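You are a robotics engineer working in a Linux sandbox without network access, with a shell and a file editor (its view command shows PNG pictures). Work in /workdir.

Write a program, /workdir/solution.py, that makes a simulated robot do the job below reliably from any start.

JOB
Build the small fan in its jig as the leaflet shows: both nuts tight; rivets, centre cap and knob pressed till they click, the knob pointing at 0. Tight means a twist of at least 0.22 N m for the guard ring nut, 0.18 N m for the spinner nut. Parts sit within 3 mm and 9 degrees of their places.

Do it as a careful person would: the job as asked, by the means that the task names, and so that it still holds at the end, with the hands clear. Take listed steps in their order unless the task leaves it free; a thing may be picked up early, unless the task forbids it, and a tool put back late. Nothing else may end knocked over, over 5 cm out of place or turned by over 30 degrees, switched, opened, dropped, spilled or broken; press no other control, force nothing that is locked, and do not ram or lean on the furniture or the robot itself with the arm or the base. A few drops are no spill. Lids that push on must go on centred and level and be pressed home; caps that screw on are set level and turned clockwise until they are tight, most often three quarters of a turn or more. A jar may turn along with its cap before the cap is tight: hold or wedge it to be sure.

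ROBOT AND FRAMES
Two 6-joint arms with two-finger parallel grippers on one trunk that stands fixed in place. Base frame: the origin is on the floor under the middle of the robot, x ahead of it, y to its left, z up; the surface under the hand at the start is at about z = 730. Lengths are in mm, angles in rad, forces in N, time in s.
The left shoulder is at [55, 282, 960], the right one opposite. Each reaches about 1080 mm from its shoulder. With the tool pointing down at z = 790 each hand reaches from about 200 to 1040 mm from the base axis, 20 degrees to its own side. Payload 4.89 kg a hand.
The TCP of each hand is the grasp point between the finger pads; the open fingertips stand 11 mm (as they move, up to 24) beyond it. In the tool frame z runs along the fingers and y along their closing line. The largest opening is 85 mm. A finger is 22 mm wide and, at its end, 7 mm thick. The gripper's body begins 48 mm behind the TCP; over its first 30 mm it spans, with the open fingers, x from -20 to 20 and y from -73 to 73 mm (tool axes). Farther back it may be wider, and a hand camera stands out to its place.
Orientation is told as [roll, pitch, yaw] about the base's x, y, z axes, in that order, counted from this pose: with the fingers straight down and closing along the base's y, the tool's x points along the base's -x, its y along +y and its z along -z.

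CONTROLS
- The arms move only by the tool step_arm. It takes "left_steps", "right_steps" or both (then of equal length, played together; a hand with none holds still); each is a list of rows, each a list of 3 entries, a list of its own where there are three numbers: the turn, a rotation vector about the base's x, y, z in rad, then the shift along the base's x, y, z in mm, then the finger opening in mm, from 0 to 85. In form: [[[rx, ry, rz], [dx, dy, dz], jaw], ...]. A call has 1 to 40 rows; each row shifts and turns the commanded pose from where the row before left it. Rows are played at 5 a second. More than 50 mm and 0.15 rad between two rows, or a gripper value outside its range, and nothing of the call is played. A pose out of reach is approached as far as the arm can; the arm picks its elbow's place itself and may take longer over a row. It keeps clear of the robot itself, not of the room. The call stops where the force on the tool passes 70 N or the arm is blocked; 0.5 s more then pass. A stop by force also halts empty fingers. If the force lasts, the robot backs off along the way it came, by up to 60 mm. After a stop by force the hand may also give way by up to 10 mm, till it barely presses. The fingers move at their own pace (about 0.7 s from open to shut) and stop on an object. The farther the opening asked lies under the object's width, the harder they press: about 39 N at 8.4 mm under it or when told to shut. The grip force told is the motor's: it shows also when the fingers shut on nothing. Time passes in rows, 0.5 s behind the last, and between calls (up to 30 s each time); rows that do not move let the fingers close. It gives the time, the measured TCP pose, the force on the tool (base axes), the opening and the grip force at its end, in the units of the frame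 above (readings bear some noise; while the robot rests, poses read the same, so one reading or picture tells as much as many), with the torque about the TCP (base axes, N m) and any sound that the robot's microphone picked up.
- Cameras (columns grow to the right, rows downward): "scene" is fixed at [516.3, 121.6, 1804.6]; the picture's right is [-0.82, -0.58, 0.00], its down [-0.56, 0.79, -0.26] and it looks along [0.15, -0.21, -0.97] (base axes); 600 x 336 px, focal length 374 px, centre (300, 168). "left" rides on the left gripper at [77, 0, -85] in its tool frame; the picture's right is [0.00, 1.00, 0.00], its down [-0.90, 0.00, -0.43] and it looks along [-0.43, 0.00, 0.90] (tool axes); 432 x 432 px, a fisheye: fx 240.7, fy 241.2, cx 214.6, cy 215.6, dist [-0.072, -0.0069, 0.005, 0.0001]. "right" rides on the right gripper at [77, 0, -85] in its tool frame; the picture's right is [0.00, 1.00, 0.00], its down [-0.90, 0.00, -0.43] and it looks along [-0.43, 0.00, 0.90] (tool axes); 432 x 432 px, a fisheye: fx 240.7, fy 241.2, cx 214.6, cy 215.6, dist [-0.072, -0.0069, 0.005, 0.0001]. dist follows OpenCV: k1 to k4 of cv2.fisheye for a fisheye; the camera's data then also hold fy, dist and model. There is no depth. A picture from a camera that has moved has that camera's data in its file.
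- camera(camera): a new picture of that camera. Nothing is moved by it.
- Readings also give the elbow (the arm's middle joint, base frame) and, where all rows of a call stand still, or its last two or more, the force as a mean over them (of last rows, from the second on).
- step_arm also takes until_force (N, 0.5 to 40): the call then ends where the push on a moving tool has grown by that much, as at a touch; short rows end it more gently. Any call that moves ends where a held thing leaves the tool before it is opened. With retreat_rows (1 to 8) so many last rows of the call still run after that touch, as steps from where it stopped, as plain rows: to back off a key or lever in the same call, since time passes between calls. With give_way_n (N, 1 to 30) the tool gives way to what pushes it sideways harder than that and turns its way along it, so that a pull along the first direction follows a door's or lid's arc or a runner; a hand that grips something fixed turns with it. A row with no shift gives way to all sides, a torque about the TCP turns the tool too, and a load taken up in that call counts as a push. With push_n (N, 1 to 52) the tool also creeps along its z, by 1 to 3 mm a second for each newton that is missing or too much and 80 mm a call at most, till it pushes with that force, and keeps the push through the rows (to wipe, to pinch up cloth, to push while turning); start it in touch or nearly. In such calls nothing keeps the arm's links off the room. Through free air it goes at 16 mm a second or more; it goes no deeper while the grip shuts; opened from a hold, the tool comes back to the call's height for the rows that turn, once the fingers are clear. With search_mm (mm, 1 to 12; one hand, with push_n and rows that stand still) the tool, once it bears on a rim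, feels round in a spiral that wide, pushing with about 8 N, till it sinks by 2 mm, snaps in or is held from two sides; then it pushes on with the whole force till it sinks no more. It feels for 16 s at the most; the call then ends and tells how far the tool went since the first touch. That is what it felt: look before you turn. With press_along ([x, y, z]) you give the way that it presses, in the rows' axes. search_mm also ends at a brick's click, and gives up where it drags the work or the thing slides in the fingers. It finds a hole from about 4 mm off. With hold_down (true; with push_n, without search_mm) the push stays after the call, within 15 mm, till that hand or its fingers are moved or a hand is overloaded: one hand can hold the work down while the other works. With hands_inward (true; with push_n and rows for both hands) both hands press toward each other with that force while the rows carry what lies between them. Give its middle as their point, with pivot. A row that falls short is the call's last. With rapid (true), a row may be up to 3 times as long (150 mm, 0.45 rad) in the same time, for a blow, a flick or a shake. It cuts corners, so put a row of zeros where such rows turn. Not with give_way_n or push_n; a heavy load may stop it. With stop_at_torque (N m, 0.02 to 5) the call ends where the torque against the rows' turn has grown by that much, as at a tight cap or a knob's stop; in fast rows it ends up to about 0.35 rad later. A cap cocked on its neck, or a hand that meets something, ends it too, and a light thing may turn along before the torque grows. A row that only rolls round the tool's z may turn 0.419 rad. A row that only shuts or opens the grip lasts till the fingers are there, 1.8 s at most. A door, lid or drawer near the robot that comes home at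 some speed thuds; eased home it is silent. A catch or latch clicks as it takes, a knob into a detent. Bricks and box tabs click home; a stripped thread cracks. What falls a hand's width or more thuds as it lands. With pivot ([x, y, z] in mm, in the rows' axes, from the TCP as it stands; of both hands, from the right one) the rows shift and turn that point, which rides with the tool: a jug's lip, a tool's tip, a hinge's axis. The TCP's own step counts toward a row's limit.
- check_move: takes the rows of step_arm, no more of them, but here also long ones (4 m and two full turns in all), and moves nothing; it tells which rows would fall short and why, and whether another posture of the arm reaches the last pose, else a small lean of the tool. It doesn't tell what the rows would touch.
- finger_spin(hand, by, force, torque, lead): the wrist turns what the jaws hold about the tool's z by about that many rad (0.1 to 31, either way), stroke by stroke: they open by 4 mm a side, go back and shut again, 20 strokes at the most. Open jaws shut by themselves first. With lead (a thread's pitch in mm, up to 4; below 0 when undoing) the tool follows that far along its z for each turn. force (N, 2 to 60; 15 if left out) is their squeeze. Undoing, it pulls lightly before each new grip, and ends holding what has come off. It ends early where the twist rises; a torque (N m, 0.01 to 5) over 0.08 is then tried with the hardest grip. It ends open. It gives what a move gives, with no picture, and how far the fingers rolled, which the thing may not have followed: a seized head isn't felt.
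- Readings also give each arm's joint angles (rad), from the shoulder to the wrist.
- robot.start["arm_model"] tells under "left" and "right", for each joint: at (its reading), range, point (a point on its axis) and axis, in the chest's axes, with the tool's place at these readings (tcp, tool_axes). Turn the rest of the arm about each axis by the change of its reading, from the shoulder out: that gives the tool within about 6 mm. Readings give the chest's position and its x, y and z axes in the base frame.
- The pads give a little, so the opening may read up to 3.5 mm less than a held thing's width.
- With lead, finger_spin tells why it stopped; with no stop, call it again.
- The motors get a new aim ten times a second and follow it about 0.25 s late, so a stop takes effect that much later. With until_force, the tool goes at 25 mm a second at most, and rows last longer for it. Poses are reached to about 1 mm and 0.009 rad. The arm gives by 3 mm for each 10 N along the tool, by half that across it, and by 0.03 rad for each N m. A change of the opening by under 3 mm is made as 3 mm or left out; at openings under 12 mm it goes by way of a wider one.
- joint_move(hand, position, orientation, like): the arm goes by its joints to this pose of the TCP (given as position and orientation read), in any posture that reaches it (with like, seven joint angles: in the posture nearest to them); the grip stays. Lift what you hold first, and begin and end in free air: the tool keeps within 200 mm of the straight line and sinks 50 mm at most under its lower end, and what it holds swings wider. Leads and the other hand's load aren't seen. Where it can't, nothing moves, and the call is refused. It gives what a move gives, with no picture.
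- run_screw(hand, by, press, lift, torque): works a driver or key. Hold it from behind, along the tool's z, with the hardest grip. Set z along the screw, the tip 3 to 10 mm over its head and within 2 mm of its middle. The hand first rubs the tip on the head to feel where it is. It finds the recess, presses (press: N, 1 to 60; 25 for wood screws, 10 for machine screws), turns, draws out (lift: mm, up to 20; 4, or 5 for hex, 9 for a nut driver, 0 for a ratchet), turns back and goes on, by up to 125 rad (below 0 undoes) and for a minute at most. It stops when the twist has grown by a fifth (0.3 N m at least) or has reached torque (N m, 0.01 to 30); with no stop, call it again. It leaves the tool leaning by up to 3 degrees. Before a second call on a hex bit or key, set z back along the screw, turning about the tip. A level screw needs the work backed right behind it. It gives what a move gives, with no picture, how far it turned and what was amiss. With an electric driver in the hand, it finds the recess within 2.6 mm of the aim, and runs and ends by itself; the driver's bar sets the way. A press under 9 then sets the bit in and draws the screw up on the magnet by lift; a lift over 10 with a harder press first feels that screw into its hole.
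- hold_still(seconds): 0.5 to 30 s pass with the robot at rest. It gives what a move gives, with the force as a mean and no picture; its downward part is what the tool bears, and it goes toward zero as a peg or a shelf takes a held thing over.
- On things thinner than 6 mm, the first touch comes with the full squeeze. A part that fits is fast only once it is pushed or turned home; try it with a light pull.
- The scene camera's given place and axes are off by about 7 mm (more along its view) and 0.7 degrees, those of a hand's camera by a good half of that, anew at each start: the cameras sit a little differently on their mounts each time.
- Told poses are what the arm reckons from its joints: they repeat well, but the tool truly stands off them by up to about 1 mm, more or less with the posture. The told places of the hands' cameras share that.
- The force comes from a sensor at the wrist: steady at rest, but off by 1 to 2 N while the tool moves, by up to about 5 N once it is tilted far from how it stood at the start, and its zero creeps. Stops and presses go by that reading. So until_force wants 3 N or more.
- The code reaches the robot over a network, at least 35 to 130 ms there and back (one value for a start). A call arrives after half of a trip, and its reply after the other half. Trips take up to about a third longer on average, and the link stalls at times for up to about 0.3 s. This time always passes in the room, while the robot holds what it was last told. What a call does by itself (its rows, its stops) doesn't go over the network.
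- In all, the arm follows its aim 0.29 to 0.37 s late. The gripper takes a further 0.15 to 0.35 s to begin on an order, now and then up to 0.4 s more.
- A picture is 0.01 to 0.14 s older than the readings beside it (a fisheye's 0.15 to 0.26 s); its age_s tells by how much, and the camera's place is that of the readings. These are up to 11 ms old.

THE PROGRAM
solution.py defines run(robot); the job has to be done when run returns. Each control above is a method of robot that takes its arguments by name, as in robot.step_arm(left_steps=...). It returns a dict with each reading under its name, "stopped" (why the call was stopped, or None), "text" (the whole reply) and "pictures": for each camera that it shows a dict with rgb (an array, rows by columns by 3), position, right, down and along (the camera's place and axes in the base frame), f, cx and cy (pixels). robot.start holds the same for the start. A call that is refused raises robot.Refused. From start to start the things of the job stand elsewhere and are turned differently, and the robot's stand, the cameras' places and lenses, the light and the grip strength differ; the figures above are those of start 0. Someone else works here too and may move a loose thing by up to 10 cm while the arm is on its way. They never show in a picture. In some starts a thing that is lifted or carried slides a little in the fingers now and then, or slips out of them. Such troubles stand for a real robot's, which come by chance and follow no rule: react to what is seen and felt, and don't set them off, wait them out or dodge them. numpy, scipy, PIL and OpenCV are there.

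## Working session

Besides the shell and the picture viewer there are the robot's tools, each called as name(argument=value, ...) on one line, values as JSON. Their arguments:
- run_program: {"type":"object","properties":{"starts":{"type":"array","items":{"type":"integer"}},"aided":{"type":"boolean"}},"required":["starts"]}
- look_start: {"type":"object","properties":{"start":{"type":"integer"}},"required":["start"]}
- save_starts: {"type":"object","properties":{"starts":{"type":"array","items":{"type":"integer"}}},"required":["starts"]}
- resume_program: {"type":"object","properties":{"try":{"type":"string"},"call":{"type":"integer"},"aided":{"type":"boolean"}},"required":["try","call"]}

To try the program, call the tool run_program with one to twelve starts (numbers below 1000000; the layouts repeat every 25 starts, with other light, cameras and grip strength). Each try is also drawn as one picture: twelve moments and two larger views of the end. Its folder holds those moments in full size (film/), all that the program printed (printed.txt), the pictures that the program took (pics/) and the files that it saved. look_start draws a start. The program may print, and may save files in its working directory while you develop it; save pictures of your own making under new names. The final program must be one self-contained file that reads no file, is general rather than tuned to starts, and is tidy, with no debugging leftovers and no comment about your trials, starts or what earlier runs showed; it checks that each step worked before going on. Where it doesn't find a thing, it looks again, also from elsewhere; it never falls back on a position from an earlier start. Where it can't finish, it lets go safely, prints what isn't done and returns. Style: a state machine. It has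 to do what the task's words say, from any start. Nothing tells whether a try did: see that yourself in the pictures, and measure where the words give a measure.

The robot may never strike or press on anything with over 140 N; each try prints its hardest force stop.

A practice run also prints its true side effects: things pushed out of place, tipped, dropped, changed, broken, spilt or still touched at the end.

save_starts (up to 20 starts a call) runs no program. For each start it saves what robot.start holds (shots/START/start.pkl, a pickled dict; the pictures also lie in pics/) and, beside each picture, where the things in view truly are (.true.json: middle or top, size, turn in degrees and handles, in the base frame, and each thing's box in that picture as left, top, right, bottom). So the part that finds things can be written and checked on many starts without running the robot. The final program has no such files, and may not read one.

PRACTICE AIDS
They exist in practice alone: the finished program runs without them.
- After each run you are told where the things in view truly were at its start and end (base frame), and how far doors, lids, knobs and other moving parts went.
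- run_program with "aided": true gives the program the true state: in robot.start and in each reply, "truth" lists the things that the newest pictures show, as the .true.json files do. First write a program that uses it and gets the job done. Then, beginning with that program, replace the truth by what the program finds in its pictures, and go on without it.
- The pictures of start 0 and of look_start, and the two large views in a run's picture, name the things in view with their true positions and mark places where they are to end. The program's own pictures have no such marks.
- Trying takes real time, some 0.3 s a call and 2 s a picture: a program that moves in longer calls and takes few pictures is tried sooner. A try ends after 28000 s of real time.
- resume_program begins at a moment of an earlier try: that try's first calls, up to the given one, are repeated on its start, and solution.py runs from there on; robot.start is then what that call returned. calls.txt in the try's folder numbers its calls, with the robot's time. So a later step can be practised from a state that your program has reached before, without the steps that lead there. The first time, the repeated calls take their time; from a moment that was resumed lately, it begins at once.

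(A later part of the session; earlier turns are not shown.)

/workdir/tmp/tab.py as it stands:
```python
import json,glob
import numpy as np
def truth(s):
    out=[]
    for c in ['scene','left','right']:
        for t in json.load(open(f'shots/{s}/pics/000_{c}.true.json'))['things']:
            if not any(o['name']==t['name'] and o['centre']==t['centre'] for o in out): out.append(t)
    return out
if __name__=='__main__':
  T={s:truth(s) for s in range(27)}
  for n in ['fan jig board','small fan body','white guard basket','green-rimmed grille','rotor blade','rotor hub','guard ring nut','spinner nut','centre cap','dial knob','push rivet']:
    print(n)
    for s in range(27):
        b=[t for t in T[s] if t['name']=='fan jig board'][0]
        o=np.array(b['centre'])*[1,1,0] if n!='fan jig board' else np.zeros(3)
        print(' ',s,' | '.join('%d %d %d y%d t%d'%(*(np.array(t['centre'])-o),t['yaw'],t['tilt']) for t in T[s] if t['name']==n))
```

```bash
cd /workdir; sed -i "s/b=\[t for t in T\[s\] if t\['name'\]=='fan jig board'\]\[0\]/b=[t for t in T[s] if t['name']=='small fan body'][0]/; s/if n!='fan jig board' else/if n!='small fan body' else/" tmp/tab.py; python3 tmp/tab.py; python3 -c "
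import sys; sys.path.insert(0,'tmp')
from tab import *
print({t['name'] for s in range(27) for t in truth(s)})"
```

```text
fan jig board
  0 29 0 792 y-90 t0
  1 29 0 792 y-90 t0
  2 29 0 792 y-90 t0
  3 29 0 792 y-90 t0
  4 29 0 792 y-90 t0
  5 29 0 792 y-90 t0
  6 29 0 792 y-90 t0
  7 29 0 792 y-90 t0
  8 29 0 792 y-90 t0
  9 29 0 792 y-90 t0
  10 29 0 792 y-90 t0
  11 29 0 792 y-90 t0
  12 29 0 792 y-90 t0
  13 
  14 29 0 792 y-90 t0
  15 
  16 29 0 792 y-90 t0
  17 29 0 792 y-90 t0
  18 29 0 792 y-90 t0
  19 29 0 792 y-90 t0
  20 29 0 792 y-90 t0
  21 
  22 29 0 792 y-90 t0
  23 29 0 792 y-90 t0
  24 29 0 792 y-90 t0
  25 29 0 792 y-90 t0
  26 29 0 792 y-90 t0
small fan body
  0 734 -58 800 y-90 t0
  1 684 -8 800 y-90 t0
  2 784 -8 800 y-90 t0
  3 734 -8 800 y-90 t0
  4 734 -8 800 y-90 t0
  5 684 -8 800 y-90 t0
  6 684 -58 800 y-90 t0
  7 684 -58 800 y-90 t0
  8 634 -108 800 y-90 t0
  9 734 -8 800 y-90 t0
  10 634 -108 800 y-90 t0
  11 734 -8 800 y-90 t0
  12 684 -58 800 y-90 t0
  13 734 -8 800 y-90 t0
  14 684 -8 800 y-90 t0
  15 784 -8 800 y-90 t0
  16 734 -8 800 y-90 t0
  17 684 -8 800 y-90 t0
  18 634 -58 800 y-90 t0
  19 734 -8 800 y-90 t0
  20 734 -108 800 y-90 t0
  21 784 -58 800 y-90 t0
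  22 684 -58 800 y-90 t0
  23 684 -108 800 y-90 t0
  24 784 -58 800 y-90 t0
  25 734 -58 800 y-90 t0
  26 684 -8 800 y-90 t0
white guard basket
  0 84 270 764 y-90 t0
  1 119 240 764 y86 t0
  2 146 341 764 y180 t0
  3 112 292 764 y85 t0
  4 127 277 764 y-86 t0
  5 123 286 764 y98 t0
  6 123 361 764 y-8 t0
  7 95 374 764 y-74 t0
  8 84 270 764 y-90 t0
  9 91 338 764 y-96 t0
  10 103 220 764 y-75 t0
  11 102 373 764 y-69 t0
  12 84 338 764 y0 t0
  13 90 236 764 y95 t0
  14 101 251 764 y-170 t0
  15 108 296 764 y-177 t0
  16 93 333 764 y-19 t0
  17 94 334 764 y112 t0
  18 84 270 764 y-90 t0
  19 84 270 764 y-90 t0
  20 101 191 764 y179 t0
  21 80 359 764 y95 t0
  22 79 307 764 y98 t0
  23 84 270 764 y-90 t0
  24 108 368 764 y108 t0
  25 84 270 764 y-90 t0
  26 119 240 764 y86 t0
green-rimmed grille
  0 84 -270 760 y-90 t0
  1 104 -357 760 y103 t2
  2 109 -340 760 y-86 t0
  3 115 -319 760 y16 t0
  4 104 -263 760 y-94 t0
  5 112 -342 760 y-99 t2
  6 84 -270 760 y-90 t0
  7 111 -300 760 y96 t0
  8 109 -326 760 y174 t0
  9 84 -270 760 y-90 t0
  10 84 -270 760 y-90 t0
  11 84 -270 760 y-90 t0
  12 84 -270 760 y-90 t0
  13 100 -321 760 y-80 t0
  14 84 -270 760 y-90 t0
  15 119 -363 759 y164 t3
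  16 88 -296 760 y-5 t0
  17 84 -270 760 y-90 t0
  18 84 -270 760 y-90 t0
  19 101 -375 760 y173 t4
  20 96 -302 760 y89 t0
  21 113 -260 760 y-75 t0
  22 105 -285 760 y174 t0
  23 113 -326 760 y-88 t0
  24 84 -270 760 y-90 t0
  25 84 -270 760 y-90 t0
  26 104 -357 760 y103 t2
rotor blade
  0 -90 -105 752 y0 t0 | -90 -183 752 y0 t0 | -90 -261 752 y0 t0
  1 -90 -106 752 y0 t0 | -90 -184 752 y0 t0 | -90 -262 752 y0 t0
  2 -90 -106 752 y0 t0 | -90 -184 752 y0 t0 | -90 -262 752 y0 t0
  3 -90 -106 752 y0 t0 | -90 -184 752 y0 t0 | -90 -262 752 y0 t0
  4 -90 -106 752 y0 t0 | -90 -184 752 y0 t0 | -90 -262 752 y0 t0
  5 -90 -106 752 y0 t0 | -90 -184 752 y0 t0 | -90 -262 752 y0 t0
  6 -90 -105 752 y0 t0 | -90 -183 752 y0 t0 | -90 -261 752 y0 t0
  7 -90 -106 752 y0 t0 | -90 -184 752 y0 t0 | -90 -262 752 y0 t0
  8 -90 -105 752 y0 t0 | -90 -183 752 y0 t0 | -90 -261 752 y0 t0
  9 -90 -106 752 y0 t0 | -90 -184 752 y0 t0 | -90 -262 752 y0 t0
  10 -90 -106 752 y0 t0 | -90 -184 752 y0 t0 | -90 -262 752 y0 t0
  11 -90 -105 752 y0 t0 | -90 -183 752 y0 t0 | -90 -261 752 y0 t0
  12 -90 -106 752 y0 t0 | -90 -184 752 y0 t0 | -90 -262 752 y0 t0
  13 -90 -106 752 y0 t0 | -90 -184 752 y0 t0 | -90 -262 752 y0 t0
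  14 -90 -106 752 y0 t0 | -90 -184 752 y0 t0 | -90 -262 752 y0 t0
  15 -90 -106 752 y0 t0 | -90 -184 752 y0 t0 | -90 -262 752 y0 t0
  16 -90 -105 752 y0 t0 | -90 -183 752 y0 t0 | -90 -261 752 y0 t0
  17 -90 -106 752 y0 t0 | -90 -184 752 y0 t0 | -90 -262 752 y0 t0
  18 -90 -105 752 y0 t0 | -90 -183 752 y0 t0 | -90 -261 752 y0 t0
  19 -90 -106 752 y0 t0 | -90 -184 752 y0 t0 | -90 -262 752 y0 t0
  20 -90 -106 752 y0 t0 | -90 -184 752 y0 t0 | -90 -262 752 y0 t0
  21 -90 -106 752 y0 t0 | -90 -184 752 y0 t0 | -90 -262 752 y0 t0
  22 -90 -105 752 y0 t0 | -90 -183 752 y0 t0 | -90 -261 752 y0 t0
  23 -90 -106 752 y0 t0 | -90 -184 752 y0 t0 | -90 -262 752 y0 t0
  24 -90 -106 752 y0 t0 | -90 -184 752 y0 t0 | -90 -262 752 y0 t0
  25 -90 -105 752 y0 t0 | -90 -183 752 y0 t0 | -90 -261 752 y0 t0
  26 -90 -106 752 y0 t0 | -90 -184 752 y0 t0 | -90 -262 752 y0 t0
rotor hub
  0 -69 190 748 y-73 t0
  1 -117 171 748 y50 t0
  2 -86 175 748 y-90 t0
  3 -153 131 745 y170 t15
  4 -53 179 748 y-26 t0
  5 -86 175 748 y-90 t0
  6 -55 215 748 y83 t0
  7 -129 167 748 y-95 t0
  8 -150 249 746 y176 t17
  9 -133 177 748 y71 t0
  10 -86 175 748 y-90 t0
  11 -139 163 748 y133 t0
  12 -50 171 748 y8 t0
  13 -124 186 748 y117 t0
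  14 -117 173 748 y163 t0
  15 -86 175 748 y-90 t0
  16 4 132 748 y-12 t0
  17 -133 174 748 y-160 t0
  18 -58 114 748 y-42 t0
  19 -86 175 748 y-90 t0
  20 -86 175 748 y-90 t0
  21 -135 223 748 y-74 t0
  22 -131 119 748 y-156 t0
  23 -86 175 748 y-90 t0
  24 -86 175 748 y-90 t0
  25 -69 190 748 y-73 t0
  26 -117 171 748 y50 t0
guard ring nut
  0 -45 103 746 y179 t0
  1 -86 100 746 y-90 t0
  2 -86 100 746 y-90 t0
  3 -85 114 746 y-93 t0
  4 -124 176 746 y96 t0
  5 -86 100 746 y-90 t0
  6 -86 100 746 y-90 t0
  7 -86 100 746 y-90 t0
  8 -70 180 746 y130 t0
  9 0 120 746 y-163 t0
  10 -86 100 746 y-90 t0
  11 26 -118 746 y-6 t0
  12 -86 100 746 y-90 t0
  13 -140 103 746 y-144 t0
  14 -119 102 746 y-74 t0
  15 -55 111 746 y-103 t0
  16 -99 111 746 y85 t0
  17 -149 261 744 y79 t19
  18 -145 88 745 y82 t23
  19 -86 100 746 y-90 t0
  20 -72 116 746 y89 t0
  21 -86 100 746 y-90 t0
  22 -54 108 746 y-109 t0
  23 -134 87 746 y-166 t0
  24 -86 100 746 y-90 t0
  25 -45 103 746 y179 t0
  26 -86 100 746 y-90 t0
spinner nut
  0 -153 288 746 y-12 t18
  1 -86 245 749 y-90 t0
  2 -153 328 746 y129 t17
  3 -86 245 749 y-90 t0
  4 -86 245 749 y-90 t0
  5 -86 245 749 y-90 t0
  6 -128 243 749 y-13 t0
  7 -86 245 749 y-90 t0
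  8 -86 245 749 y-90 t0
  9 -65 143 749 y0 t0
  10 -86 245 749 y-90 t0
  11 -148 244 747 y58 t22
  12 -138 219 749 y-176 t0
  13 -129 260 749 y-87 t0
  14 -86 245 749 y-90 t0
  15 -150 315 747 y93 t20
  16 -86 245 749 y-90 t0
  17 14 130 749 y-62 t0
  18 -140 243 749 y-151 t0
  19 -119 244 749 y99 t0
  20 -86 245 749 y-90 t0
  21 -154 107 746 y-57 t17
  22 -86 245 749 y-90 t0
  23 -86 245 749 y-90 t0
  24 -107 239 749 y111 t0
  25 -153 288 746 y-12 t18
  26 -86 245 749 y-90 t0
centre cap
  0 -84 407 745 y15 t18
  1 -54 341 747 y-13 t0
  2 -108 403 746 y-179 t22
  3 -121 352 747 y85 t0
  4 -75 404 746 y-145 t21
  5 -93 385 747 y48 t0
  6 -86 365 747 y-90 t0
  7 -147 356 745 y3 t19
  8 -134 402 744 y-72 t14
  9 -131 398 744 y-77 t16
  10 -86 365 747 y-90 t0
  11 -113 376 747 y56 t0
  12 -90 408 745 y96 t17
  13 -63 409 745 y149 t16
  14 -86 365 747 y-90 t0
  15 -62 344 747 y11 t0
  16 -135 396 744 y57 t15
  17 -125 379 747 y124 t0
  18 -74 389 747 y-132 t0
  19 -131 378 747 y-32 t0
  20 -86 382 747 y114 t0
  21 -150 405 743 y-67 t12
  22 -128 391 746 y-6 t20
  23 -119 391 747 y167 t0
  24 -119 410 744 y17 t17
  25 -84 407 745 y15 t18
  26 -54 341 747 y-13 t0
dial knob
  0 -88 255 747 y177 t0
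  1 -115 309 747 y-77 t0
  2 -36 329 747 y-59 t0
  3 -139 273 747 y-87 t0
  4 -86 305 747 y-65 t0
  5 -107 319 747 y-5 t0
  6 -86 305 747 y-65 t0
  7 -86 305 747 y-65 t0
  8 -60 304 747 y170 t0
  9 -148 278 744 y-164 t28
  10 -86 305 747 y-65 t0
  11 -86 305 747 y-65 t0
  12 -86 305 747 y-65 t0
  13 -151 324 744 y103 t24
  14 -86 305 747 y-65 t0
  15 -75 246 747 y137 t0
  16 -126 322 747 y159 t0
  17 -86 305 747 y-65 t0
  18 -86 305 747 y-65 t0
  19 -58 259 747 y70 t0
  20 -86 305 747 y-65 t0
  21 -70 295 747 y-17 t0
  22 -86 305 747 y-65 t0
  23 -75 297 747 y167 t0
  24 -86 305 747 y-65 t0
  25 -88 255 747 y177 t0
  26 -115 309 747 y-77 t0
push rivet
  0 -132 -347 746 y52 t91 | -66 -335 753 y-90 t0 | -84 -409 739 y-57 t105 | -66 -378 753 y-90 t0
  1 -111 -335 753 y-90 t0 | -66 -335 753 y-90 t0 | -138 -377 746 y11 t91 | -66 -378 753 y-90 t0
  2 -111 -335 753 y-90 t0 | -62 -312 746 y85 t91 | -154 -367 737 y128 t91 | -66 -378 753 y-90 t0
  3 -138 -334 746 y9 t91 | -66 -335 753 y-90 t0 | -131 -365 746 y-97 t91 | -66 -378 753 y-90 t0
  4 -111 -335 753 y-90 t0 | -66 -335 753 y-90 t0 | -96 -411 737 y-60 t91 | -66 -378 753 y-90 t0
  5 -111 -335 753 y-90 t0 | -47 -310 746 y-122 t91 | -170 -329 737 y68 t91 | -66 -378 753 y-90 t0
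  6 -121 -312 746 y-141 t91 | -66 -335 753 y-90 t0 | -159 -373 737 y140 t91 | -66 -378 753 y-90 t0
  7 -123 -309 746 y36 t91 | -43 -335 746 y117 t91 | -135 -353 746 y70 t92 | -40 -371 746 y151 t91
  8 -111 -335 753 y-90 t0 | -66 -335 753 y-90 t0 | -152 -367 738 y-102 t100 | -66 -378 753 y-90 t0
  9 -115 -309 746 y-164 t91 | -66 -335 753 y-90 t0 | -132 -368 746 y-106 t91 | -66 -378 753 y-90 t0
  10 -111 -335 753 y-90 t0 | -66 -335 753 y-90 t0 | -111 -378 753 y-90 t0 | -66 -378 753 y-90 t0
  11 -111 -335 753 y-90 t0 | -72 -311 746 y89 t91 | -145 -373 740 y-164 t111 | -66 -378 753 y-90 t0
  12 -111 -335 753 y-90 t0 | -66 -335 753 y-90 t0 | -150 -337 737 y166 t91 | -66 -378 753 y-90 t0
  13 -111 -335 753 y-90 t0 | -66 -335 753 y-90 t0 | -114 -434 737 y-85 t91 | -66 -378 753 y-90 t0
  14 -111 -335 753 y-90 t0 | -66 -335 753 y-90 t0 | -114 -411 742 y-59 t180 | -66 -378 753 y-90 t0
  15 -108 -311 746 y-176 t91 | -66 -335 753 y-90 t0 | -111 -378 753 y-90 t0 | -66 -378 753 y-90 t0
  16 -111 -335 753 y-90 t0 | -66 -335 753 y-90 t0 | -111 -378 753 y-90 t0 | -66 -378 753 y-90 t0
  17 -138 -335 746 y-44 t91 | -40 -345 746 y121 t91 | -111 -378 753 y-90 t0 | -66 -378 753 y-90 t0
  18 -176 -339 737 y47 t91 | -52 -314 746 y-35 t91 | -126 -397 746 y148 t91 | -66 -378 753 y-90 t0
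  19 -163 -369 737 y34 t91 | -66 -335 753 y-90 t0 | -111 -378 753 y-90 t0 | -66 -378 753 y-90 t0
  20 -111 -335 753 y-90 t0 | -66 -335 753 y-90 t0 | -139 -369 746 y56 t91 | -66 -378 753 y-90 t0
  21 -182 -370 737 y40 t91 | -66 -335 753 y-90 t0 | -111 -378 753 y-90 t0 | -66 -378 753 y-90 t0
  22 -111 -335 753 y-90 t0 | -66 -335 753 y-90 t0 | -141 -376 746 y-86 t91 | -66 -378 753 y-90 t0
  23 -111 -335 753 y-90 t0 | -27 -252 746 y-32 t91 | -82 -404 741 y-120 t113 | -66 -378 753 y-90 t0
  24 -151 -317 737 y162 t91 | -66 -335 753 y-90 t0 | -111 -378 753 y-90 t0 | -66 -378 753 y-90 t0
  25 -132 -347 746 y52 t91 | -66 -335 753 y-90 t0 | -84 -409 739 y-57 t105 | -66 -378 753 y-90 t0
  26 -111 -335 753 y-90 t0 | -66 -335 753 y-90 t0 | -138 -377 746 y11 t91 | -66 -378 753 y-90 t0
{'white guard basket', 'guard ring nut', 'spinner nut', 'centre cap', 'push rivet', 'rotor blade', 'fan jig board', 'small fan body', 'dial knob', 'rotor hub', 'green-rimmed grille'}
```

```bash
cd /workdir; cat > tmp/up.py <<'E'
import sys,cv2
# up.py in out scale [x0 y0 x1 y1]
im=cv2.imread(sys.argv[1]); s=float(sys.argv[3])
if len(sys.argv)>4:
    x0,y0,x1,y1=map(int,sys.argv[4:8]); im=im[y0:y1,x0:x1]
cv2.imwrite(sys.argv[2],cv2.resize(im,None,fx=s,fy=s,interpolation=cv2.INTER_CUBIC))
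E
cat shots/25/pics/000_scene.json; echo; cat shots/26/pics/000_scene.json; echo; cat shots/1/pics/000_scene.json; echo;  cat shots/25/pics/000_left.json; python3 tmp/up.py shots/1/pics/000_scene.png tmp/a.png 3; python3 tmp/up.py shots/5/pics/000_scene.png tmp/b.png 3
```

```text
{"position": [352.4, 642.5, 1403.9], "right": [-0.8554, -0.518, 0.0], "down": [-0.3634, 0.6001, -0.7127], "along": [0.3691, -0.6096, -0.7015], "f": 461.6, "cx": 300.0, "cy": 168.0, "age_s": 0.085}
{"position": [309.9, -220.6, 1811.4], "right": [0.5066, -0.8622, 0.0], "down": [-0.8009, -0.4706, -0.3704], "along": [0.3194, 0.1877, -0.9289], "f": 351.5, "cx": 300.0, "cy": 168.0, "age_s": 0.035}
{"position": [160.7, 714.1, 1171.7], "right": [-0.824, -0.5666, 0.0], "down": [-0.2141, 0.3114, -0.9259], "along": [0.5246, -0.7629, -0.3779], "f": 461.6, "cx": 300.0, "cy": 168.0, "age_s": 0.096}
{"position": [530.0, 199.8, 1109.4], "right": [0.0004, 1.0, -0.0008], "down": [0.9027, -0.0, 0.4303], "along": [0.4303, -0.001, -0.9027], "f": 240.7, "cx": 214.6, "cy": 215.6, "fy": 241.2, "dist": [-0.072, -0.0069, 0.005, 0.0001], "model": "fisheye", "age_s": 0.177}
```

View /workdir/tmp/a.png

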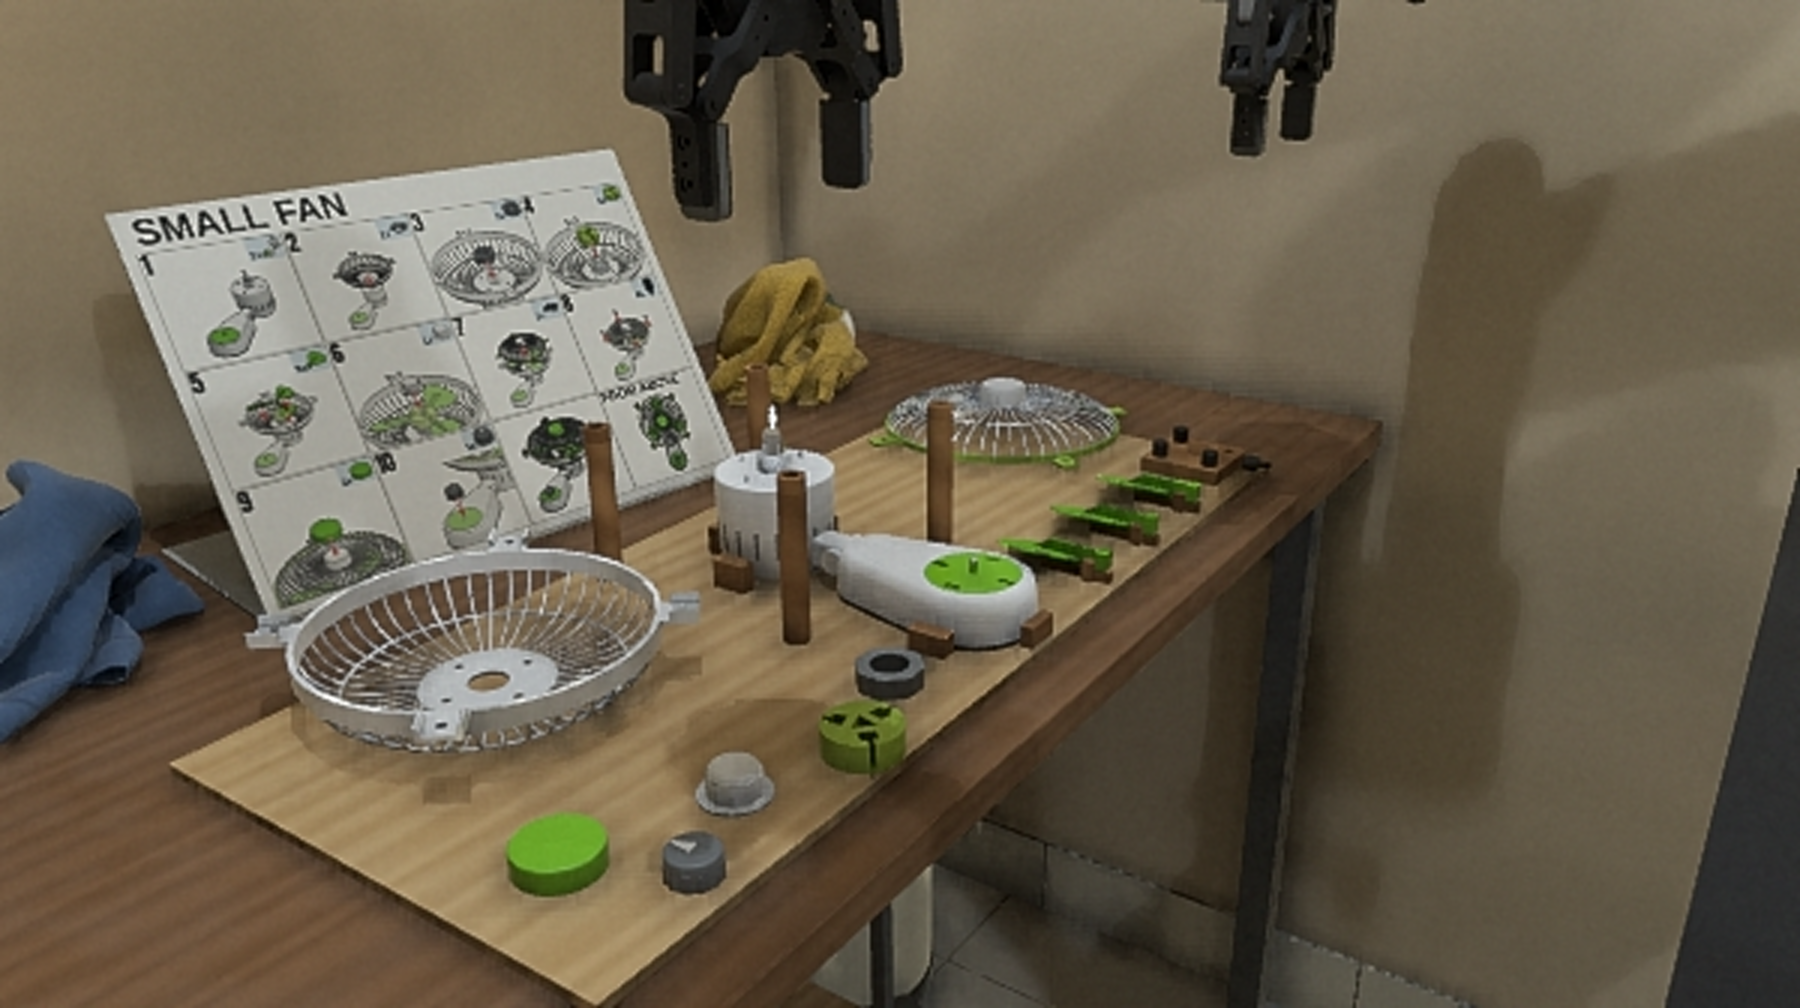

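View /workdir/tmp/b.png

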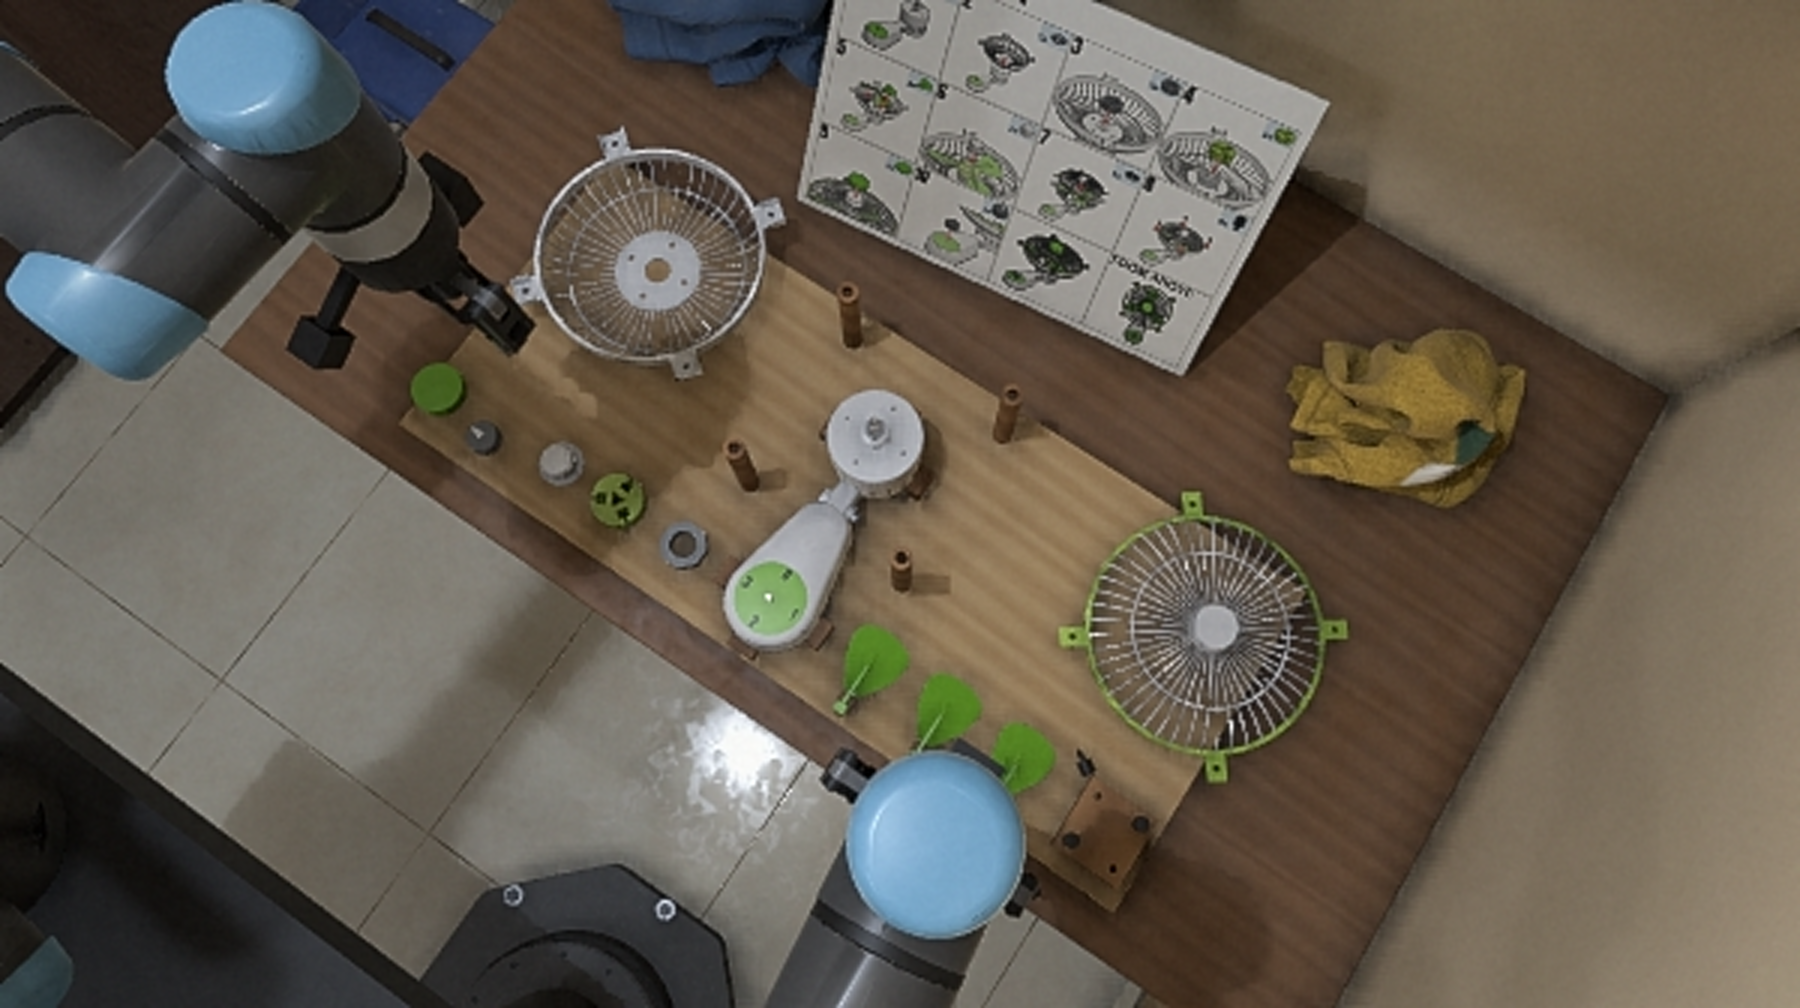

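```bash
cd /workdir; mkdir -p dev; cat > dev/geo.py <<'E'
import numpy as np, cv2, json
from scipy.spatial.transform import Rotation as Rot
R0=np.diag([-1.,1.,-1.])
def rpy(r=0,p=0,y=0): return Rot.from_euler('xyz',[r,p,y]).as_matrix()@R0
def torpy(R): return Rot.from_matrix(R@R0.T).as_euler('xyz')
class Cam:
    def __init__(s,d):
        s.d=d; s.rgb=d.get('rgb'); s.p=np.array(d['position'],float)
        M=np.array([d['right'],d['down'],d['along']],float); U,_,V=np.linalg.svd(M); s.M=U@V
        s.f=d['f']; s.fy=d.get('fy',d['f']); s.cx=d['cx']; s.cy=d['cy']; s.k=np.array(d['dist']) if 'dist' in d else None
    def proj(s,P):
        q=(np.asarray(P,float)-s.p)@s.M.T
        if s.k is None: return np.stack([s.f*q[...,0]/q[...,2]+s.cx,s.fy*q[...,1]/q[...,2]+s.cy],-1)
        r=np.hypot(q[...,0],q[...,1])+1e-12; t=np.arctan2(r,q[...,2]); t2=t*t
        td=t*(1+t2*(s.k[0]+t2*(s.k[1]+t2*(s.k[2]+t2*s.k[3]))))
        return np.stack([s.f*td*q[...,0]/r+s.cx,s.fy*td*q[...,1]/r+s.cy],-1)
    def ray(s,uv):
        uv=np.asarray(uv,float); x=(uv[...,0]-s.cx)/s.f; y=(uv[...,1]-s.cy)/s.fy
        if s.k is None: v=np.stack([x,y,np.ones_like(x)],-1)
        else:
            td=np.hypot(x,y)+1e-12; t=td.copy()
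            for _ in range(12):
                t2=t*t; t=td/(1+t2*(s.k[0]+t2*(s.k[1]+t2*(s.k[2]+t2*s.k[3]))))
            v=np.stack([np.sin(t)*x/td,np.sin(t)*y/td,np.cos(t)],-1)
        v=v@s.M; return v/np.linalg.norm(v,axis=-1,keepdims=True)
    def at(s,uv,z):
        v=s.ray(uv); return s.p+v*((z-s.p[2])/v[...,2])[...,None]
    def plane(s,o,u,v,hw,hh,res):
        a=np.arange(-hw,hw+1e-6,res); b=np.arange(-hh,hh+1e-6,res); A,B=np.meshgrid(a,b)
        uv=s.proj(np.array(o)+A[...,None]*np.array(u)+B[...,None]*np.array(v)).astype(np.float32)
        return cv2.remap(s.rgb,uv[...,0],uv[...,1],cv2.INTER_CUBIC)
    def ortho(s,c,h,res):
        "top view: up = +x, left = +y"
        return s.plane(c,[0,-1,0],[-1,0,0],h,h,res)
def load(png):
    d=json.load(open(png[:-4]+'.json')); d['rgb']=cv2.imread(png)[...,::-1].copy(); return Cam(d)
def tri(cams,uvs):
    A=np.zeros((3,3));b=np.zeros(3)
    for c,uv in zip(cams,uvs):
        v=c.ray(uv); P=np.eye(3)-np.outer(v,v); A+=P; b+=P@c.p
    return np.linalg.solve(A,b)
E
cat > tmp/t.py <<'E'
import sys; sys.path.insert(0,'dev')
from geo import *
a=load('shots/1/pics/000_scene.png'); b=load('shots/5/pics/000_scene.png')
print(tri([a,b],[np.array([612,150])/3,np.array([1328,102])/3]))
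print(b.at(np.array([1184,375])/3,735), b.at(np.array([798,200])/3,735))
E
python3 tmp/t.py
```

```text
[1124.16581396 -193.86084439 1001.75105123]
[1000.50362127 -206.21514636  735.        ] [941.27985912 210.66290717 735.        ]
```

```bash
cd /workdir; cat > dev/mv.py <<'E'
CAMP=np.array([77.,0,-85])
class H:
    def __init__(s,robot):
        s.r=robot; s.last=robot.start; s.jaw={'left':85,'right':85}
    def pose(s,h): return np.array(s.last[h+'_position']),rpy(*s.last[h+'_orientation'])
    def rows(s,h,p,R,jaw,step=45,rstep=0.14):
        p0,Ra=s.pose(h); d=np.array(p,float)-p0; w=Rot.from_matrix(R@Ra.T).as_rotvec()
        n=int(max(1,np.ceil(np.linalg.norm(d)/step),np.ceil(np.linalg.norm(w)/rstep)))
        return [[list(map(float,w/n)),list(map(float,d/n)),float(jaw)] for _ in range(n)]
    def move(s,h,p=None,R=None,jaw=None,step=45,rstep=0.14,hold=0,**kw):
        p0,Ra=s.pose(h)
        if p is None: p=p0
        if R is None: R=Ra
        if jaw is not None: s.jaw[h]=jaw
        rows=s.rows(h,p,R,s.jaw[h],step,rstep)+[[[0,0,0],[0,0,0],float(s.jaw[h])]]*hold
        for i in range(0,len(rows),40):
            s.last=s.r.step_arm(**{h+'_steps':rows[i:i+40]},**kw)
            if s.last['stopped']: break
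        s.show(h,p)
        return s.last
    def show(s,h,p=None):
        L=s.last
        print('t%.1f'%L['time'],h,'aim',None if p is None else np.round(p,1),'at',L[h+'_position'],L[h+'_orientation'],'F',L[h+'_wrist_force'],'T',L[h+'_torque'],'w',L[h+'_grip_width'],L[h+'_finger_force'],'stop',L['stopped'],[l for l in L['text'].split('\n') if not l.startswith(('left_','right_','time','chest'))])
    def look(s,h,target,dist,tilt,yaw=0,**kw):
        "camera looks at target from dist, tilted from vertical by tilt (forward)"
        R=rpy(0,-(tilt-0.4455),yaw); a=R@np.array([-0.4309,0,0.9024])
        p=np.array(target,float)-a*dist-R@CAMP
        s.move(h,p,R,hold=2,**kw)
        return s.shot(h)
    def shot(s,h):
        r=s.r.camera(camera=h); return Cam(r['pictures'][h])
E
cat > dev/e1.py <<'E'
def run(robot):
    import os; print(os.getcwd(), os.path.exists('/workdir/dev'))
    h=H(robot)
    h.move('left',[500,400,1080],rpy())
    print(h.last['text']); print(h.last.keys(), h.last['pictures'].keys())
    h.move('right',[600,-108,1080],rpy())
    for z,x in ((950,1045),(865,1005),(790,970)):
        for y in (-250,-110,30):
            h.look('right',[x,y,z],190,1.0)
    h.move('right',[700,-108,1050],rpy())
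    B=np.array([634,-108,0])
    for t,d,tl in (([84,0,830],200,0.1),([84,0,830],190,0.7),([-70,0,785],190,0.1),([-90,-106,750],180,0.1),([-90,-106,750],170,0.8),([-90,-356,750],180,0.1),([-90,-356,750],170,0.8),([84,-270,770],210,0.1),([84,-270,770],200,0.8)):
        h.look('right',B+t,d,tl)
    h.move('right',[500,-400,1050],rpy())
    for t,d,tl in (([-86,100,750],160,0.2),([-86,175,750],160,0.2),([-86,175,750],160,0.8),([-86,245,750],160,0.8),([-86,305,750],160,0.2),([-86,365,750],160,0.8)):
        h.look('left',B+t,d,tl)
    h.move('left',[650,112,1000],rpy())
    h.look('left',B+[103,220,750],230,0.2)
    h.look('left',B+[103,220,750],220,0.7)
E
cat dev/geo.py dev/mv.py dev/e1.py > solution.py
```

```text
(no output)
```

run_program(starts=[10], aided=true)

```text
start 10: the program ran to its end; ended at 68 s after 57 calls; force stops 0; side effects: none; picture: runs/004_start10/film.png
truly, at the start (base frame, mm): white guard basket middle [737.0, 112.0, 764.0], turned -75.0 degrees; rotor hub middle [548.0, 67.0, 748.0], turned -90.0 degrees; rotor blade middle [544.0, -214.0, 752.0], turned 0.0 degrees; rotor blade middle [544.0, -292.0, 752.0], turned 0.0 degrees; rotor blade middle [544.0, -370.0, 752.0], turned 0.0 degrees; green-rimmed grille middle [718.0, -378.0, 760.0], turned -90.0 degrees; guard ring nut middle [548.0, -8.0, 746.0], turned -90.0 degrees; spinner nut middle [548.0, 137.0, 749.0], turned -90.0 degrees; push rivet middle [523.0, -443.0, 753.0], turned -90.0 degrees; push rivet middle [568.0, -443.0, 753.0], turned -90.0 degrees; push rivet middle [523.0, -486.0, 753.0], turned -90.0 degrees; push rivet middle [568.0, -486.0, 753.0], turned -90.0 degrees; centre cap middle [548.0, 257.0, 747.0], turned -90.0 degrees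; dial knob middle [548.0, 197.0, 747.0], turned -65.0 degrees; small fan body middle [634.0, -108.0, 800.0], turned -90.0 degrees; fan jig board middle [663.0, -108.0, 792.0], turned -90.0 degrees
truly, at the end (base frame, mm): white guard basket middle [737.0, 112.0, 764.0], turned -75.0 degrees; rotor hub middle [548.0, 67.0, 748.0], turned -90.0 degrees; rotor blade middle [544.0, -214.0, 752.0], turned 0.0 degrees; rotor blade middle [544.0, -292.0, 752.0], turned 0.0 degrees; rotor blade middle [544.0, -370.0, 752.0], turned 0.0 degrees; green-rimmed grille middle [718.0, -378.0, 760.0], turned -90.0 degrees; guard ring nut middle [548.0, -8.0, 746.0], turned -90.0 degrees; spinner nut middle [548.0, 137.0, 749.0], turned -90.0 degrees; push rivet middle [523.0, -443.0, 753.0], turned -90.0 degrees; push rivet middle [568.0, -443.0, 753.0], turned -90.0 degrees; push rivet middle [523.0, -486.0, 753.0], turned -90.0 degrees; push rivet middle [568.0, -486.0, 753.0], turned -90.0 degrees; centre cap middle [548.0, 257.0, 747.0], turned -90.0 degrees; dial knob middle [548.0, 197.0, 747.0], turned -65.0 degrees; small fan body middle [634.0, -108.0, 800.0], turned -90.0 degrees; fan jig board middle [663.0, -108.0, 792.0], turned -90.0 degrees
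 872.2] [-0.002, 0.346, -0.003] F [0.2, 1.0, -0.4] T [-0.16, 0.07, 0.04] w 85.2 0.1 stop None ["right joints allow a turn about the tool's z of: [3.142, -2.793]"]
t46.1 right aim [ 676.2 -378.   856.4] at [676.4, -379.1, 857.1] [0.0, -0.349, 0.002] F [0.0, -0.7, 0.6] T [0.11, 0.02, 0.05] w 85.2 0.0 stop None ["right joints allow a turn about the tool's z of: [3.142, -2.793]"]
t48.2 right aim [ 500 -400 1050] at [499.8, -399.2, 1049.4] [0.003, -0.01, 0.0] F [-0.1, 0.2, 0.5] T [-0.02, 0.01, -0.01] w 85.2 0.0 stop None ["right joints allow a turn about the tool's z of: [3.316, -2.793]"]
t51.7 left aim [570.2  -8.  805.6] at [570.2, -8.5, 805.7] [0.002, 0.242, -0.003] F [-0.1, -0.2, 0.1] T [0.0, -0.03, 0.02] w 85.2 0.0 stop None ["left joints allow a turn about the tool's z of: [3.491, -2.618]"]
t53.4 left aim [570.2  67.  805.6] at [570.8, 67.4, 806.1] [-0.001, 0.251, 0.005] F [-0.3, -0.7, 0.5] T [0.07, -0.09, 0.0] w 85.2 0.1 stop None ["left joints allow a turn about the tool's z of: [3.316, -2.618]"]
t55.6 left aim [534.9  67.  808.5] at [534.7, 67.1, 808.5] [0.002, -0.358, -0.002] F [0.0, 0.0, -0.4] T [0.02, 0.02, -0.01] w 85.2 0.0 stop None ["left joints allow a turn about the tool's z of: [3.491, -2.618]"]
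t57.2 left aim [534.9 137.  808.5] at [535.2, 136.9, 808.8] [0.0, -0.358, -0.002] F [-0.6, -0.1, -0.2] T [0.02, -0.07, -0.01] w 85.2 0.1 stop None ["left joints allow a turn about the tool's z of: [3.316, -2.618]"]
t59.5 left aim [570.2 197.  805.6] at [570.3, 197.4, 805.6] [-0.002, 0.25, 0.0] F [0.2, -0.6, -0.3] T [0.05, 0.01, 0.0] w 85.2 0.0 stop None ["left joints allow a turn about the tool's z of: [3.142, -2.793]"]
t61.7 left aim [534.9 257.  808.5] at [534.9, 256.8, 808.4] [0.0, -0.356, -0.002] F [0.3, 0.1, -0.7] T [0.02, 0.02, -0.01] w 85.2 0.0 stop None ["left joints allow a turn about the tool's z of: [3.142, -2.967]"]
t63.9 left aim [ 650  112 1000] at [649.7, 111.8, 1000.1] [0.0, 0.002, 0.003] F [-0.1, -0.1, 0.0] T [0.01, -0.02, 0.01] w 85.2 0.1 stop None ["left joints allow a turn about the tool's z of: [3.316, -2.618]"]
t65.8 left aim [745.3 112.  874.3] at [745.0, 112.4, 873.2] [0.003, 0.246, 0.003] F [0.1, -0.6, -0.2] T [0.05, -0.01, 0.01] w 85.2 0.0 stop None ["left joints allow a turn about the tool's z of: [3.142, -2.793]"]
t67.9 left aim [691.2 112.  855.4] at [691.5, 111.6, 856.0] [0.002, -0.255, 0.002] F [0.1, 0.3, -0.1] T [-0.03, 0.03, -0.02] w 85.2 0.1 stop None ["left joints allow a turn about the tool's z of: [3.316, -2.793]"]
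```

```bash
cd /workdir; ls runs/004_start10 runs/004_start10/pics | head -120; head -40 runs/004_start10/printed.txt; head -20 runs/004_start10/calls.txt
```

```text
runs/004_start10:
calls.txt
film
film.png
pics
printed.txt
solution.py

runs/004_start10/pics:
000_left.json
000_left.png
000_right.json
000_right.png
000_scene.json
000_scene.png
005_right.json
005_right.png
007_right.json
007_right.png
009_right.json
009_right.png
012_right.json
012_right.png
014_right.json
014_right.png
016_right.json
016_right.png
019_right.json
019_right.png
021_right.json
021_right.png
023_right.json
023_right.png
027_right.json
027_right.png
029_right.json
029_right.png
032_right.json
032_right.png
034_right.json
034_right.png
036_right.json
036_right.png
039_right.json
039_right.png
041_right.json
041_right.png
043_right.json
043_right.png
046_right.json
046_right.png
050_left.json
050_left.png
052_left.json
052_left.png
054_left.json
054_left.png
057_left.json
057_left.png
059_left.json
059_left.png
061_left.json
061_left.png
065_left.json
065_left.png
067_left.json
067_left.png
/workdir/runs/004_start10 True
t2.1 left aim [ 500  400 1080] at [499.2, 400.0, 1079.7] [-0.003, -0.002, 0.0] F [0.1, -0.3, -0.1] T [0.06, 0.01, 0.01] w 85.2 0.1 stop None ["left joints allow a turn about the tool's z of: [2.793, -3.316]"]
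time: 2.1
left_position: [499.2, 400.0, 1079.7]
left_orientation: [-0.003, -0.002, 0.0]
left_wrist_force: [0.1, -0.3, -0.1]
left_torque: [0.06, 0.01, 0.01]
left_grip_width: 85.2
left_finger_force: 0.1
left_joint angles: [-0.265, -0.164, 0.0, 1.881, 1.719, 1.567, -0.265]
left_elbow: [-4.9, 395.0, 1379.1]
right_position: [536.3, -285.6, 1000.5]
right_orientation: [0.0, 0.0, 0.0]
right_wrist_force: [0.1, 0.0, 0.1]
right_torque: [-0.01, 0.04, 0.01]
right_grip_width: 85.2
right_finger_force: 0.2
right_joint angles: [0.0, 0.026, 0.0, 1.915, 1.941, 1.571, 0.0]
right_elbow: [70.9, -413.2, 1385.1]
left joints allow a turn about the tool's z of: [2.793, -3.316]
chest position: [-0.1, 0.0, 960.1]
chest axes: [[1.0, 0.0001, 0.0001], [-0.0001, 1.0, 0.0], [-0.0001, 0.0, 1.0]]
dict_keys(['stopped', 'text', 'time', 'left_position', 'left_orientation', 'left_wrist_force', 'left_torque', 'left_grip_width', 'left_finger_force', 'left_joint angles', 'left_elbow', 'right_position', 'right_orientation', 'right_wrist_force', 'right_torque', 'right_grip_width', 'right_finger_force', 'right_joint angles', 'right_elbow', "left joints allow a turn about the tool's z of", 'chest position', 'chest axes', 'truth', 'pictures']) dict_keys([])
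t4.0 right aim [ 600 -108 1080] at [599.9, -108.0, 1080.0] [-0.002, 0.002, 0.0] F [-0.3, -0.1, -0.2] T [0.01, -0.05, 0.02] w 85.2 0.1 stop None ["right joints allow a turn about the tool's z of: [2.618, -3.316]"]
t7.2 right aim [ 995.3 -250.  1020.9] at [994.6, -250.3, 1021.3] [0.0, -0.557, 0.0] F [-0.5, -0.8, 0.9] T [0.12, 0.02, 0.09] w 85.2 0.1 stop None ["right joints allow a turn about the tool's z of: [2.967, -2.967]"]
t9.2 right aim [ 995.3 -110.  1020.9] at [995.6, -109.4, 1020.6] [0.0, -0.555, 0.0] F [-0.1, -1.5, 0.1] T [0.21, -0.04, 0.13] w 85.2 0.1 stop None ["right joints allow a turn about the tool's z of: [2.793, -3.142]"]
t10.4 right aim [ 995.3   30.  1020.9] at [994.6, -57.8, 1020.2] [0.0, -0.557, 0.0] F [-0.3, -0.8, 0.8] T [0.12, 0.0, 0.07] w 85.2 0.1 stop None ['right hand out of reach, approached as far as the arm can: row 2 (row 2: joint 3 at its end (1 is at the shoulder); short by 18.0 mm and 0.0 rad)', "right joints allow a turn about the tool's z of: [2.793, -3.142]"]
t12.8 right aim [ 955.3 -250.   935.9] at [955.1, -250.0, 935.6] [0.002, -0.557, 0.0] F [-0.2, -0.9, 0.4] T [0.13, 0.0, 0.08] w 85.2 0.0 stop None ["right joints allow a turn about the tool's z of: [2.967, -2.967]"]
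t14.8 right aim [ 955.3 -110.   935.9] at [955.4, -109.9, 936.1] [-0.001, -0.553, -0.002] F [-0.2, -1.2, 0.5] T [0.16, 0.0, 0.1] w 85.2 0.0 stop None ["right joints allow a turn about the tool's z of: [2.793, -3.142]"]
t16.9 right aim [955.3  30.  935.9] at [955.4, 30.1, 936.2] [-0.002, -0.553, -0.002] F [-0.6, -1.1, 0.5] T [0.15, -0.05, 0.09] w 85.2 0.1 stop None ["right joints allow a turn about the tool's z of: [2.618, -3.316]"]
t19.5 right aim [ 920.3 -250.   860.9] at [920.6, -250.2, 861.1] [0.002, -0.555, 0.007] F [-0.6, -0.9, 0.6] T [0.13, -0.01, 0.08] w 85.2 0.1 stop None ["right joints allow a turn about the tool's z of: [2.967, -2.967]"]
t21.6 right aim [ 920.3 -110.   860.9] at [919.7, -110.2, 861.0] [0.004, -0.553, -0.002] F [-0.3, -1.4, 0.6] T [0.19, -0.02, 0.11] w 85.2 0.1 stop None ["right joints allow a turn about the tool's z of: [2.793, -3.142]"]
t23.6 right aim [920.3  30.  860.9] at [920.8, 30.2, 860.4] [-0.002, -0.552, -0.002] F [-0.2, -1.4, 0.4] T [0.19, -0.02, 0.11] w 85.2 0.1 stop None ["right joints allow a turn about the tool's z of: [2.618, -3.316]"]
t26.1 right aim [ 700 -108 1050] at [700.0, -108.4, 1050.5] [0.002, -0.007, 0.004] F [0.0, 0.1, 0.1] T [-0.01, 0.03, 0.0] w 85.2 0.1 stop None ["right joints allow a turn about the tool's z of: [2.793, -3.316]"]
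t27.8 right aim [ 741.7 -108.   922.9] at [741.4, -108.0, 922.7] [-0.003, 0.353, -0.002] F [0.4, 0.9, 0.0] T [-0.11, 0.06, 0.04] w 85.2 0.1 stop None ["right joints allow a turn about the tool's z of: [2.793, -3.142]"]
t30.1 right aim [ 691.5 -108.   912.4] at [691.6, -107.8, 912.4] [0.002, -0.257, -0.002] F [-0.1, -0.2, 0.1] T [0.03, 0.0, 0.02] w 85.2 0.0 stop None ["right joints allow a turn about the tool's z of: [2.618, -3.316]"]
t32.3 right aim [ 588.7 -108.   868. ] at [588.4, -108.1, 868.4] [0.0, 0.347, 0.0] F [0.7, 1.0, -0.5] T [-0.14, 0.13, 0.04] w 85.2 0.0 stop None ["right joints allow a turn about the tool's z of: [2.793, -3.316]"]
t34.1 right aim [ 569.7 -214.   823. ] at [569.8, -213.9, 822.4] [0.0, 0.346, 0.0] F [0.2, 1.0, -0.2] T [-0.13, 0.07, 0.05] w 85.2 0.1 stop None ["right joints allow a turn about the tool's z of: [2.793, -3.142]"]
t36.6 right aim [ 523.8 -214.   815.5] at [524.2, -213.8, 815.6] [-0.004, -0.354, 0.0] F [0.3, -0.5, 0.4] T [0.07, 0.07, 0.03] w 85.2 0.1 stop None ["right joints allow a turn about the tool's z of: [2.793, -3.142]"]
t39.0 right aim [ 569.7 -464.   823. ] at [569.4, -464.4, 822.6] [0.0, 0.344, -0.001] F [0.3, 0.9, -0.4] T [-0.12, 0.07, 0.04] w 85.2 0.1 stop None ["right joints allow a turn about the tool's z of: [3.316, -2.618]"]
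1 2.1 s step_arm
2 4.0 s step_arm
3 7.2 s step_arm
4 7.2 s camera
5 9.2 s step_arm
6 9.3 s camera
7 10.4 s step_arm
8 10.5 s camera
9 12.8 s step_arm
10 12.9 s camera
11 14.8 s step_arm
12 14.9 s camera
13 16.9 s step_arm
14 17.0 s camera
15 19.5 s step_arm
16 19.6 s camera
17 21.6 s step_arm
18 21.7 s camera
19 23.6 s step_arm
20 23.7 s camera
```

```bash
cd /workdir; cat > dev/mont.py <<'E'
import sys,cv2,numpy as np,os
# mont.py out scale cols [crop=x0,y0,x1,y1] files...
out,s,cols=sys.argv[1],float(sys.argv[2]),int(sys.argv[3]); fs=sys.argv[4:]; crop=None
if fs[0].startswith('crop='): crop=list(map(int,fs[0][5:].split(','))); fs=fs[1:]
ims=[]
for f in fs:
    im=cv2.imread(f)
    if crop: im=im[crop[1]:crop[3],crop[0]:crop[2]]
    im=cv2.resize(im,None,fx=s,fy=s,interpolation=cv2.INTER_CUBIC if s>1 else cv2.INTER_AREA)
    cv2.putText(im,os.path.basename(f)[:-4],(4,16),0,0.55,(0,255,255),1,cv2.LINE_AA); ims.append(im)
H=max(i.shape[0] for i in ims); W=max(i.shape[1] for i in ims)
ims=[cv2.copyMakeBorder(i,0,H-i.shape[0],0,W-i.shape[1],cv2.BORDER_CONSTANT) for i in ims]
while len(ims)%cols: ims.append(np.zeros_like(ims[0]))
cv2.imwrite(out,np.vstack([np.hstack(ims[i:i+cols]) for i in range(0,len(ims),cols)]))
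E
P=runs/004_start10/pics; python3 dev/mont.py tmp/m.png 1.4 3 crop=0,0,432,330 $P/00{9,7,5}_right.png $P/01{6,4,2}_right.png $P/02{3,1}_right.png $P/019_right.png
```

```text
(no output)
```

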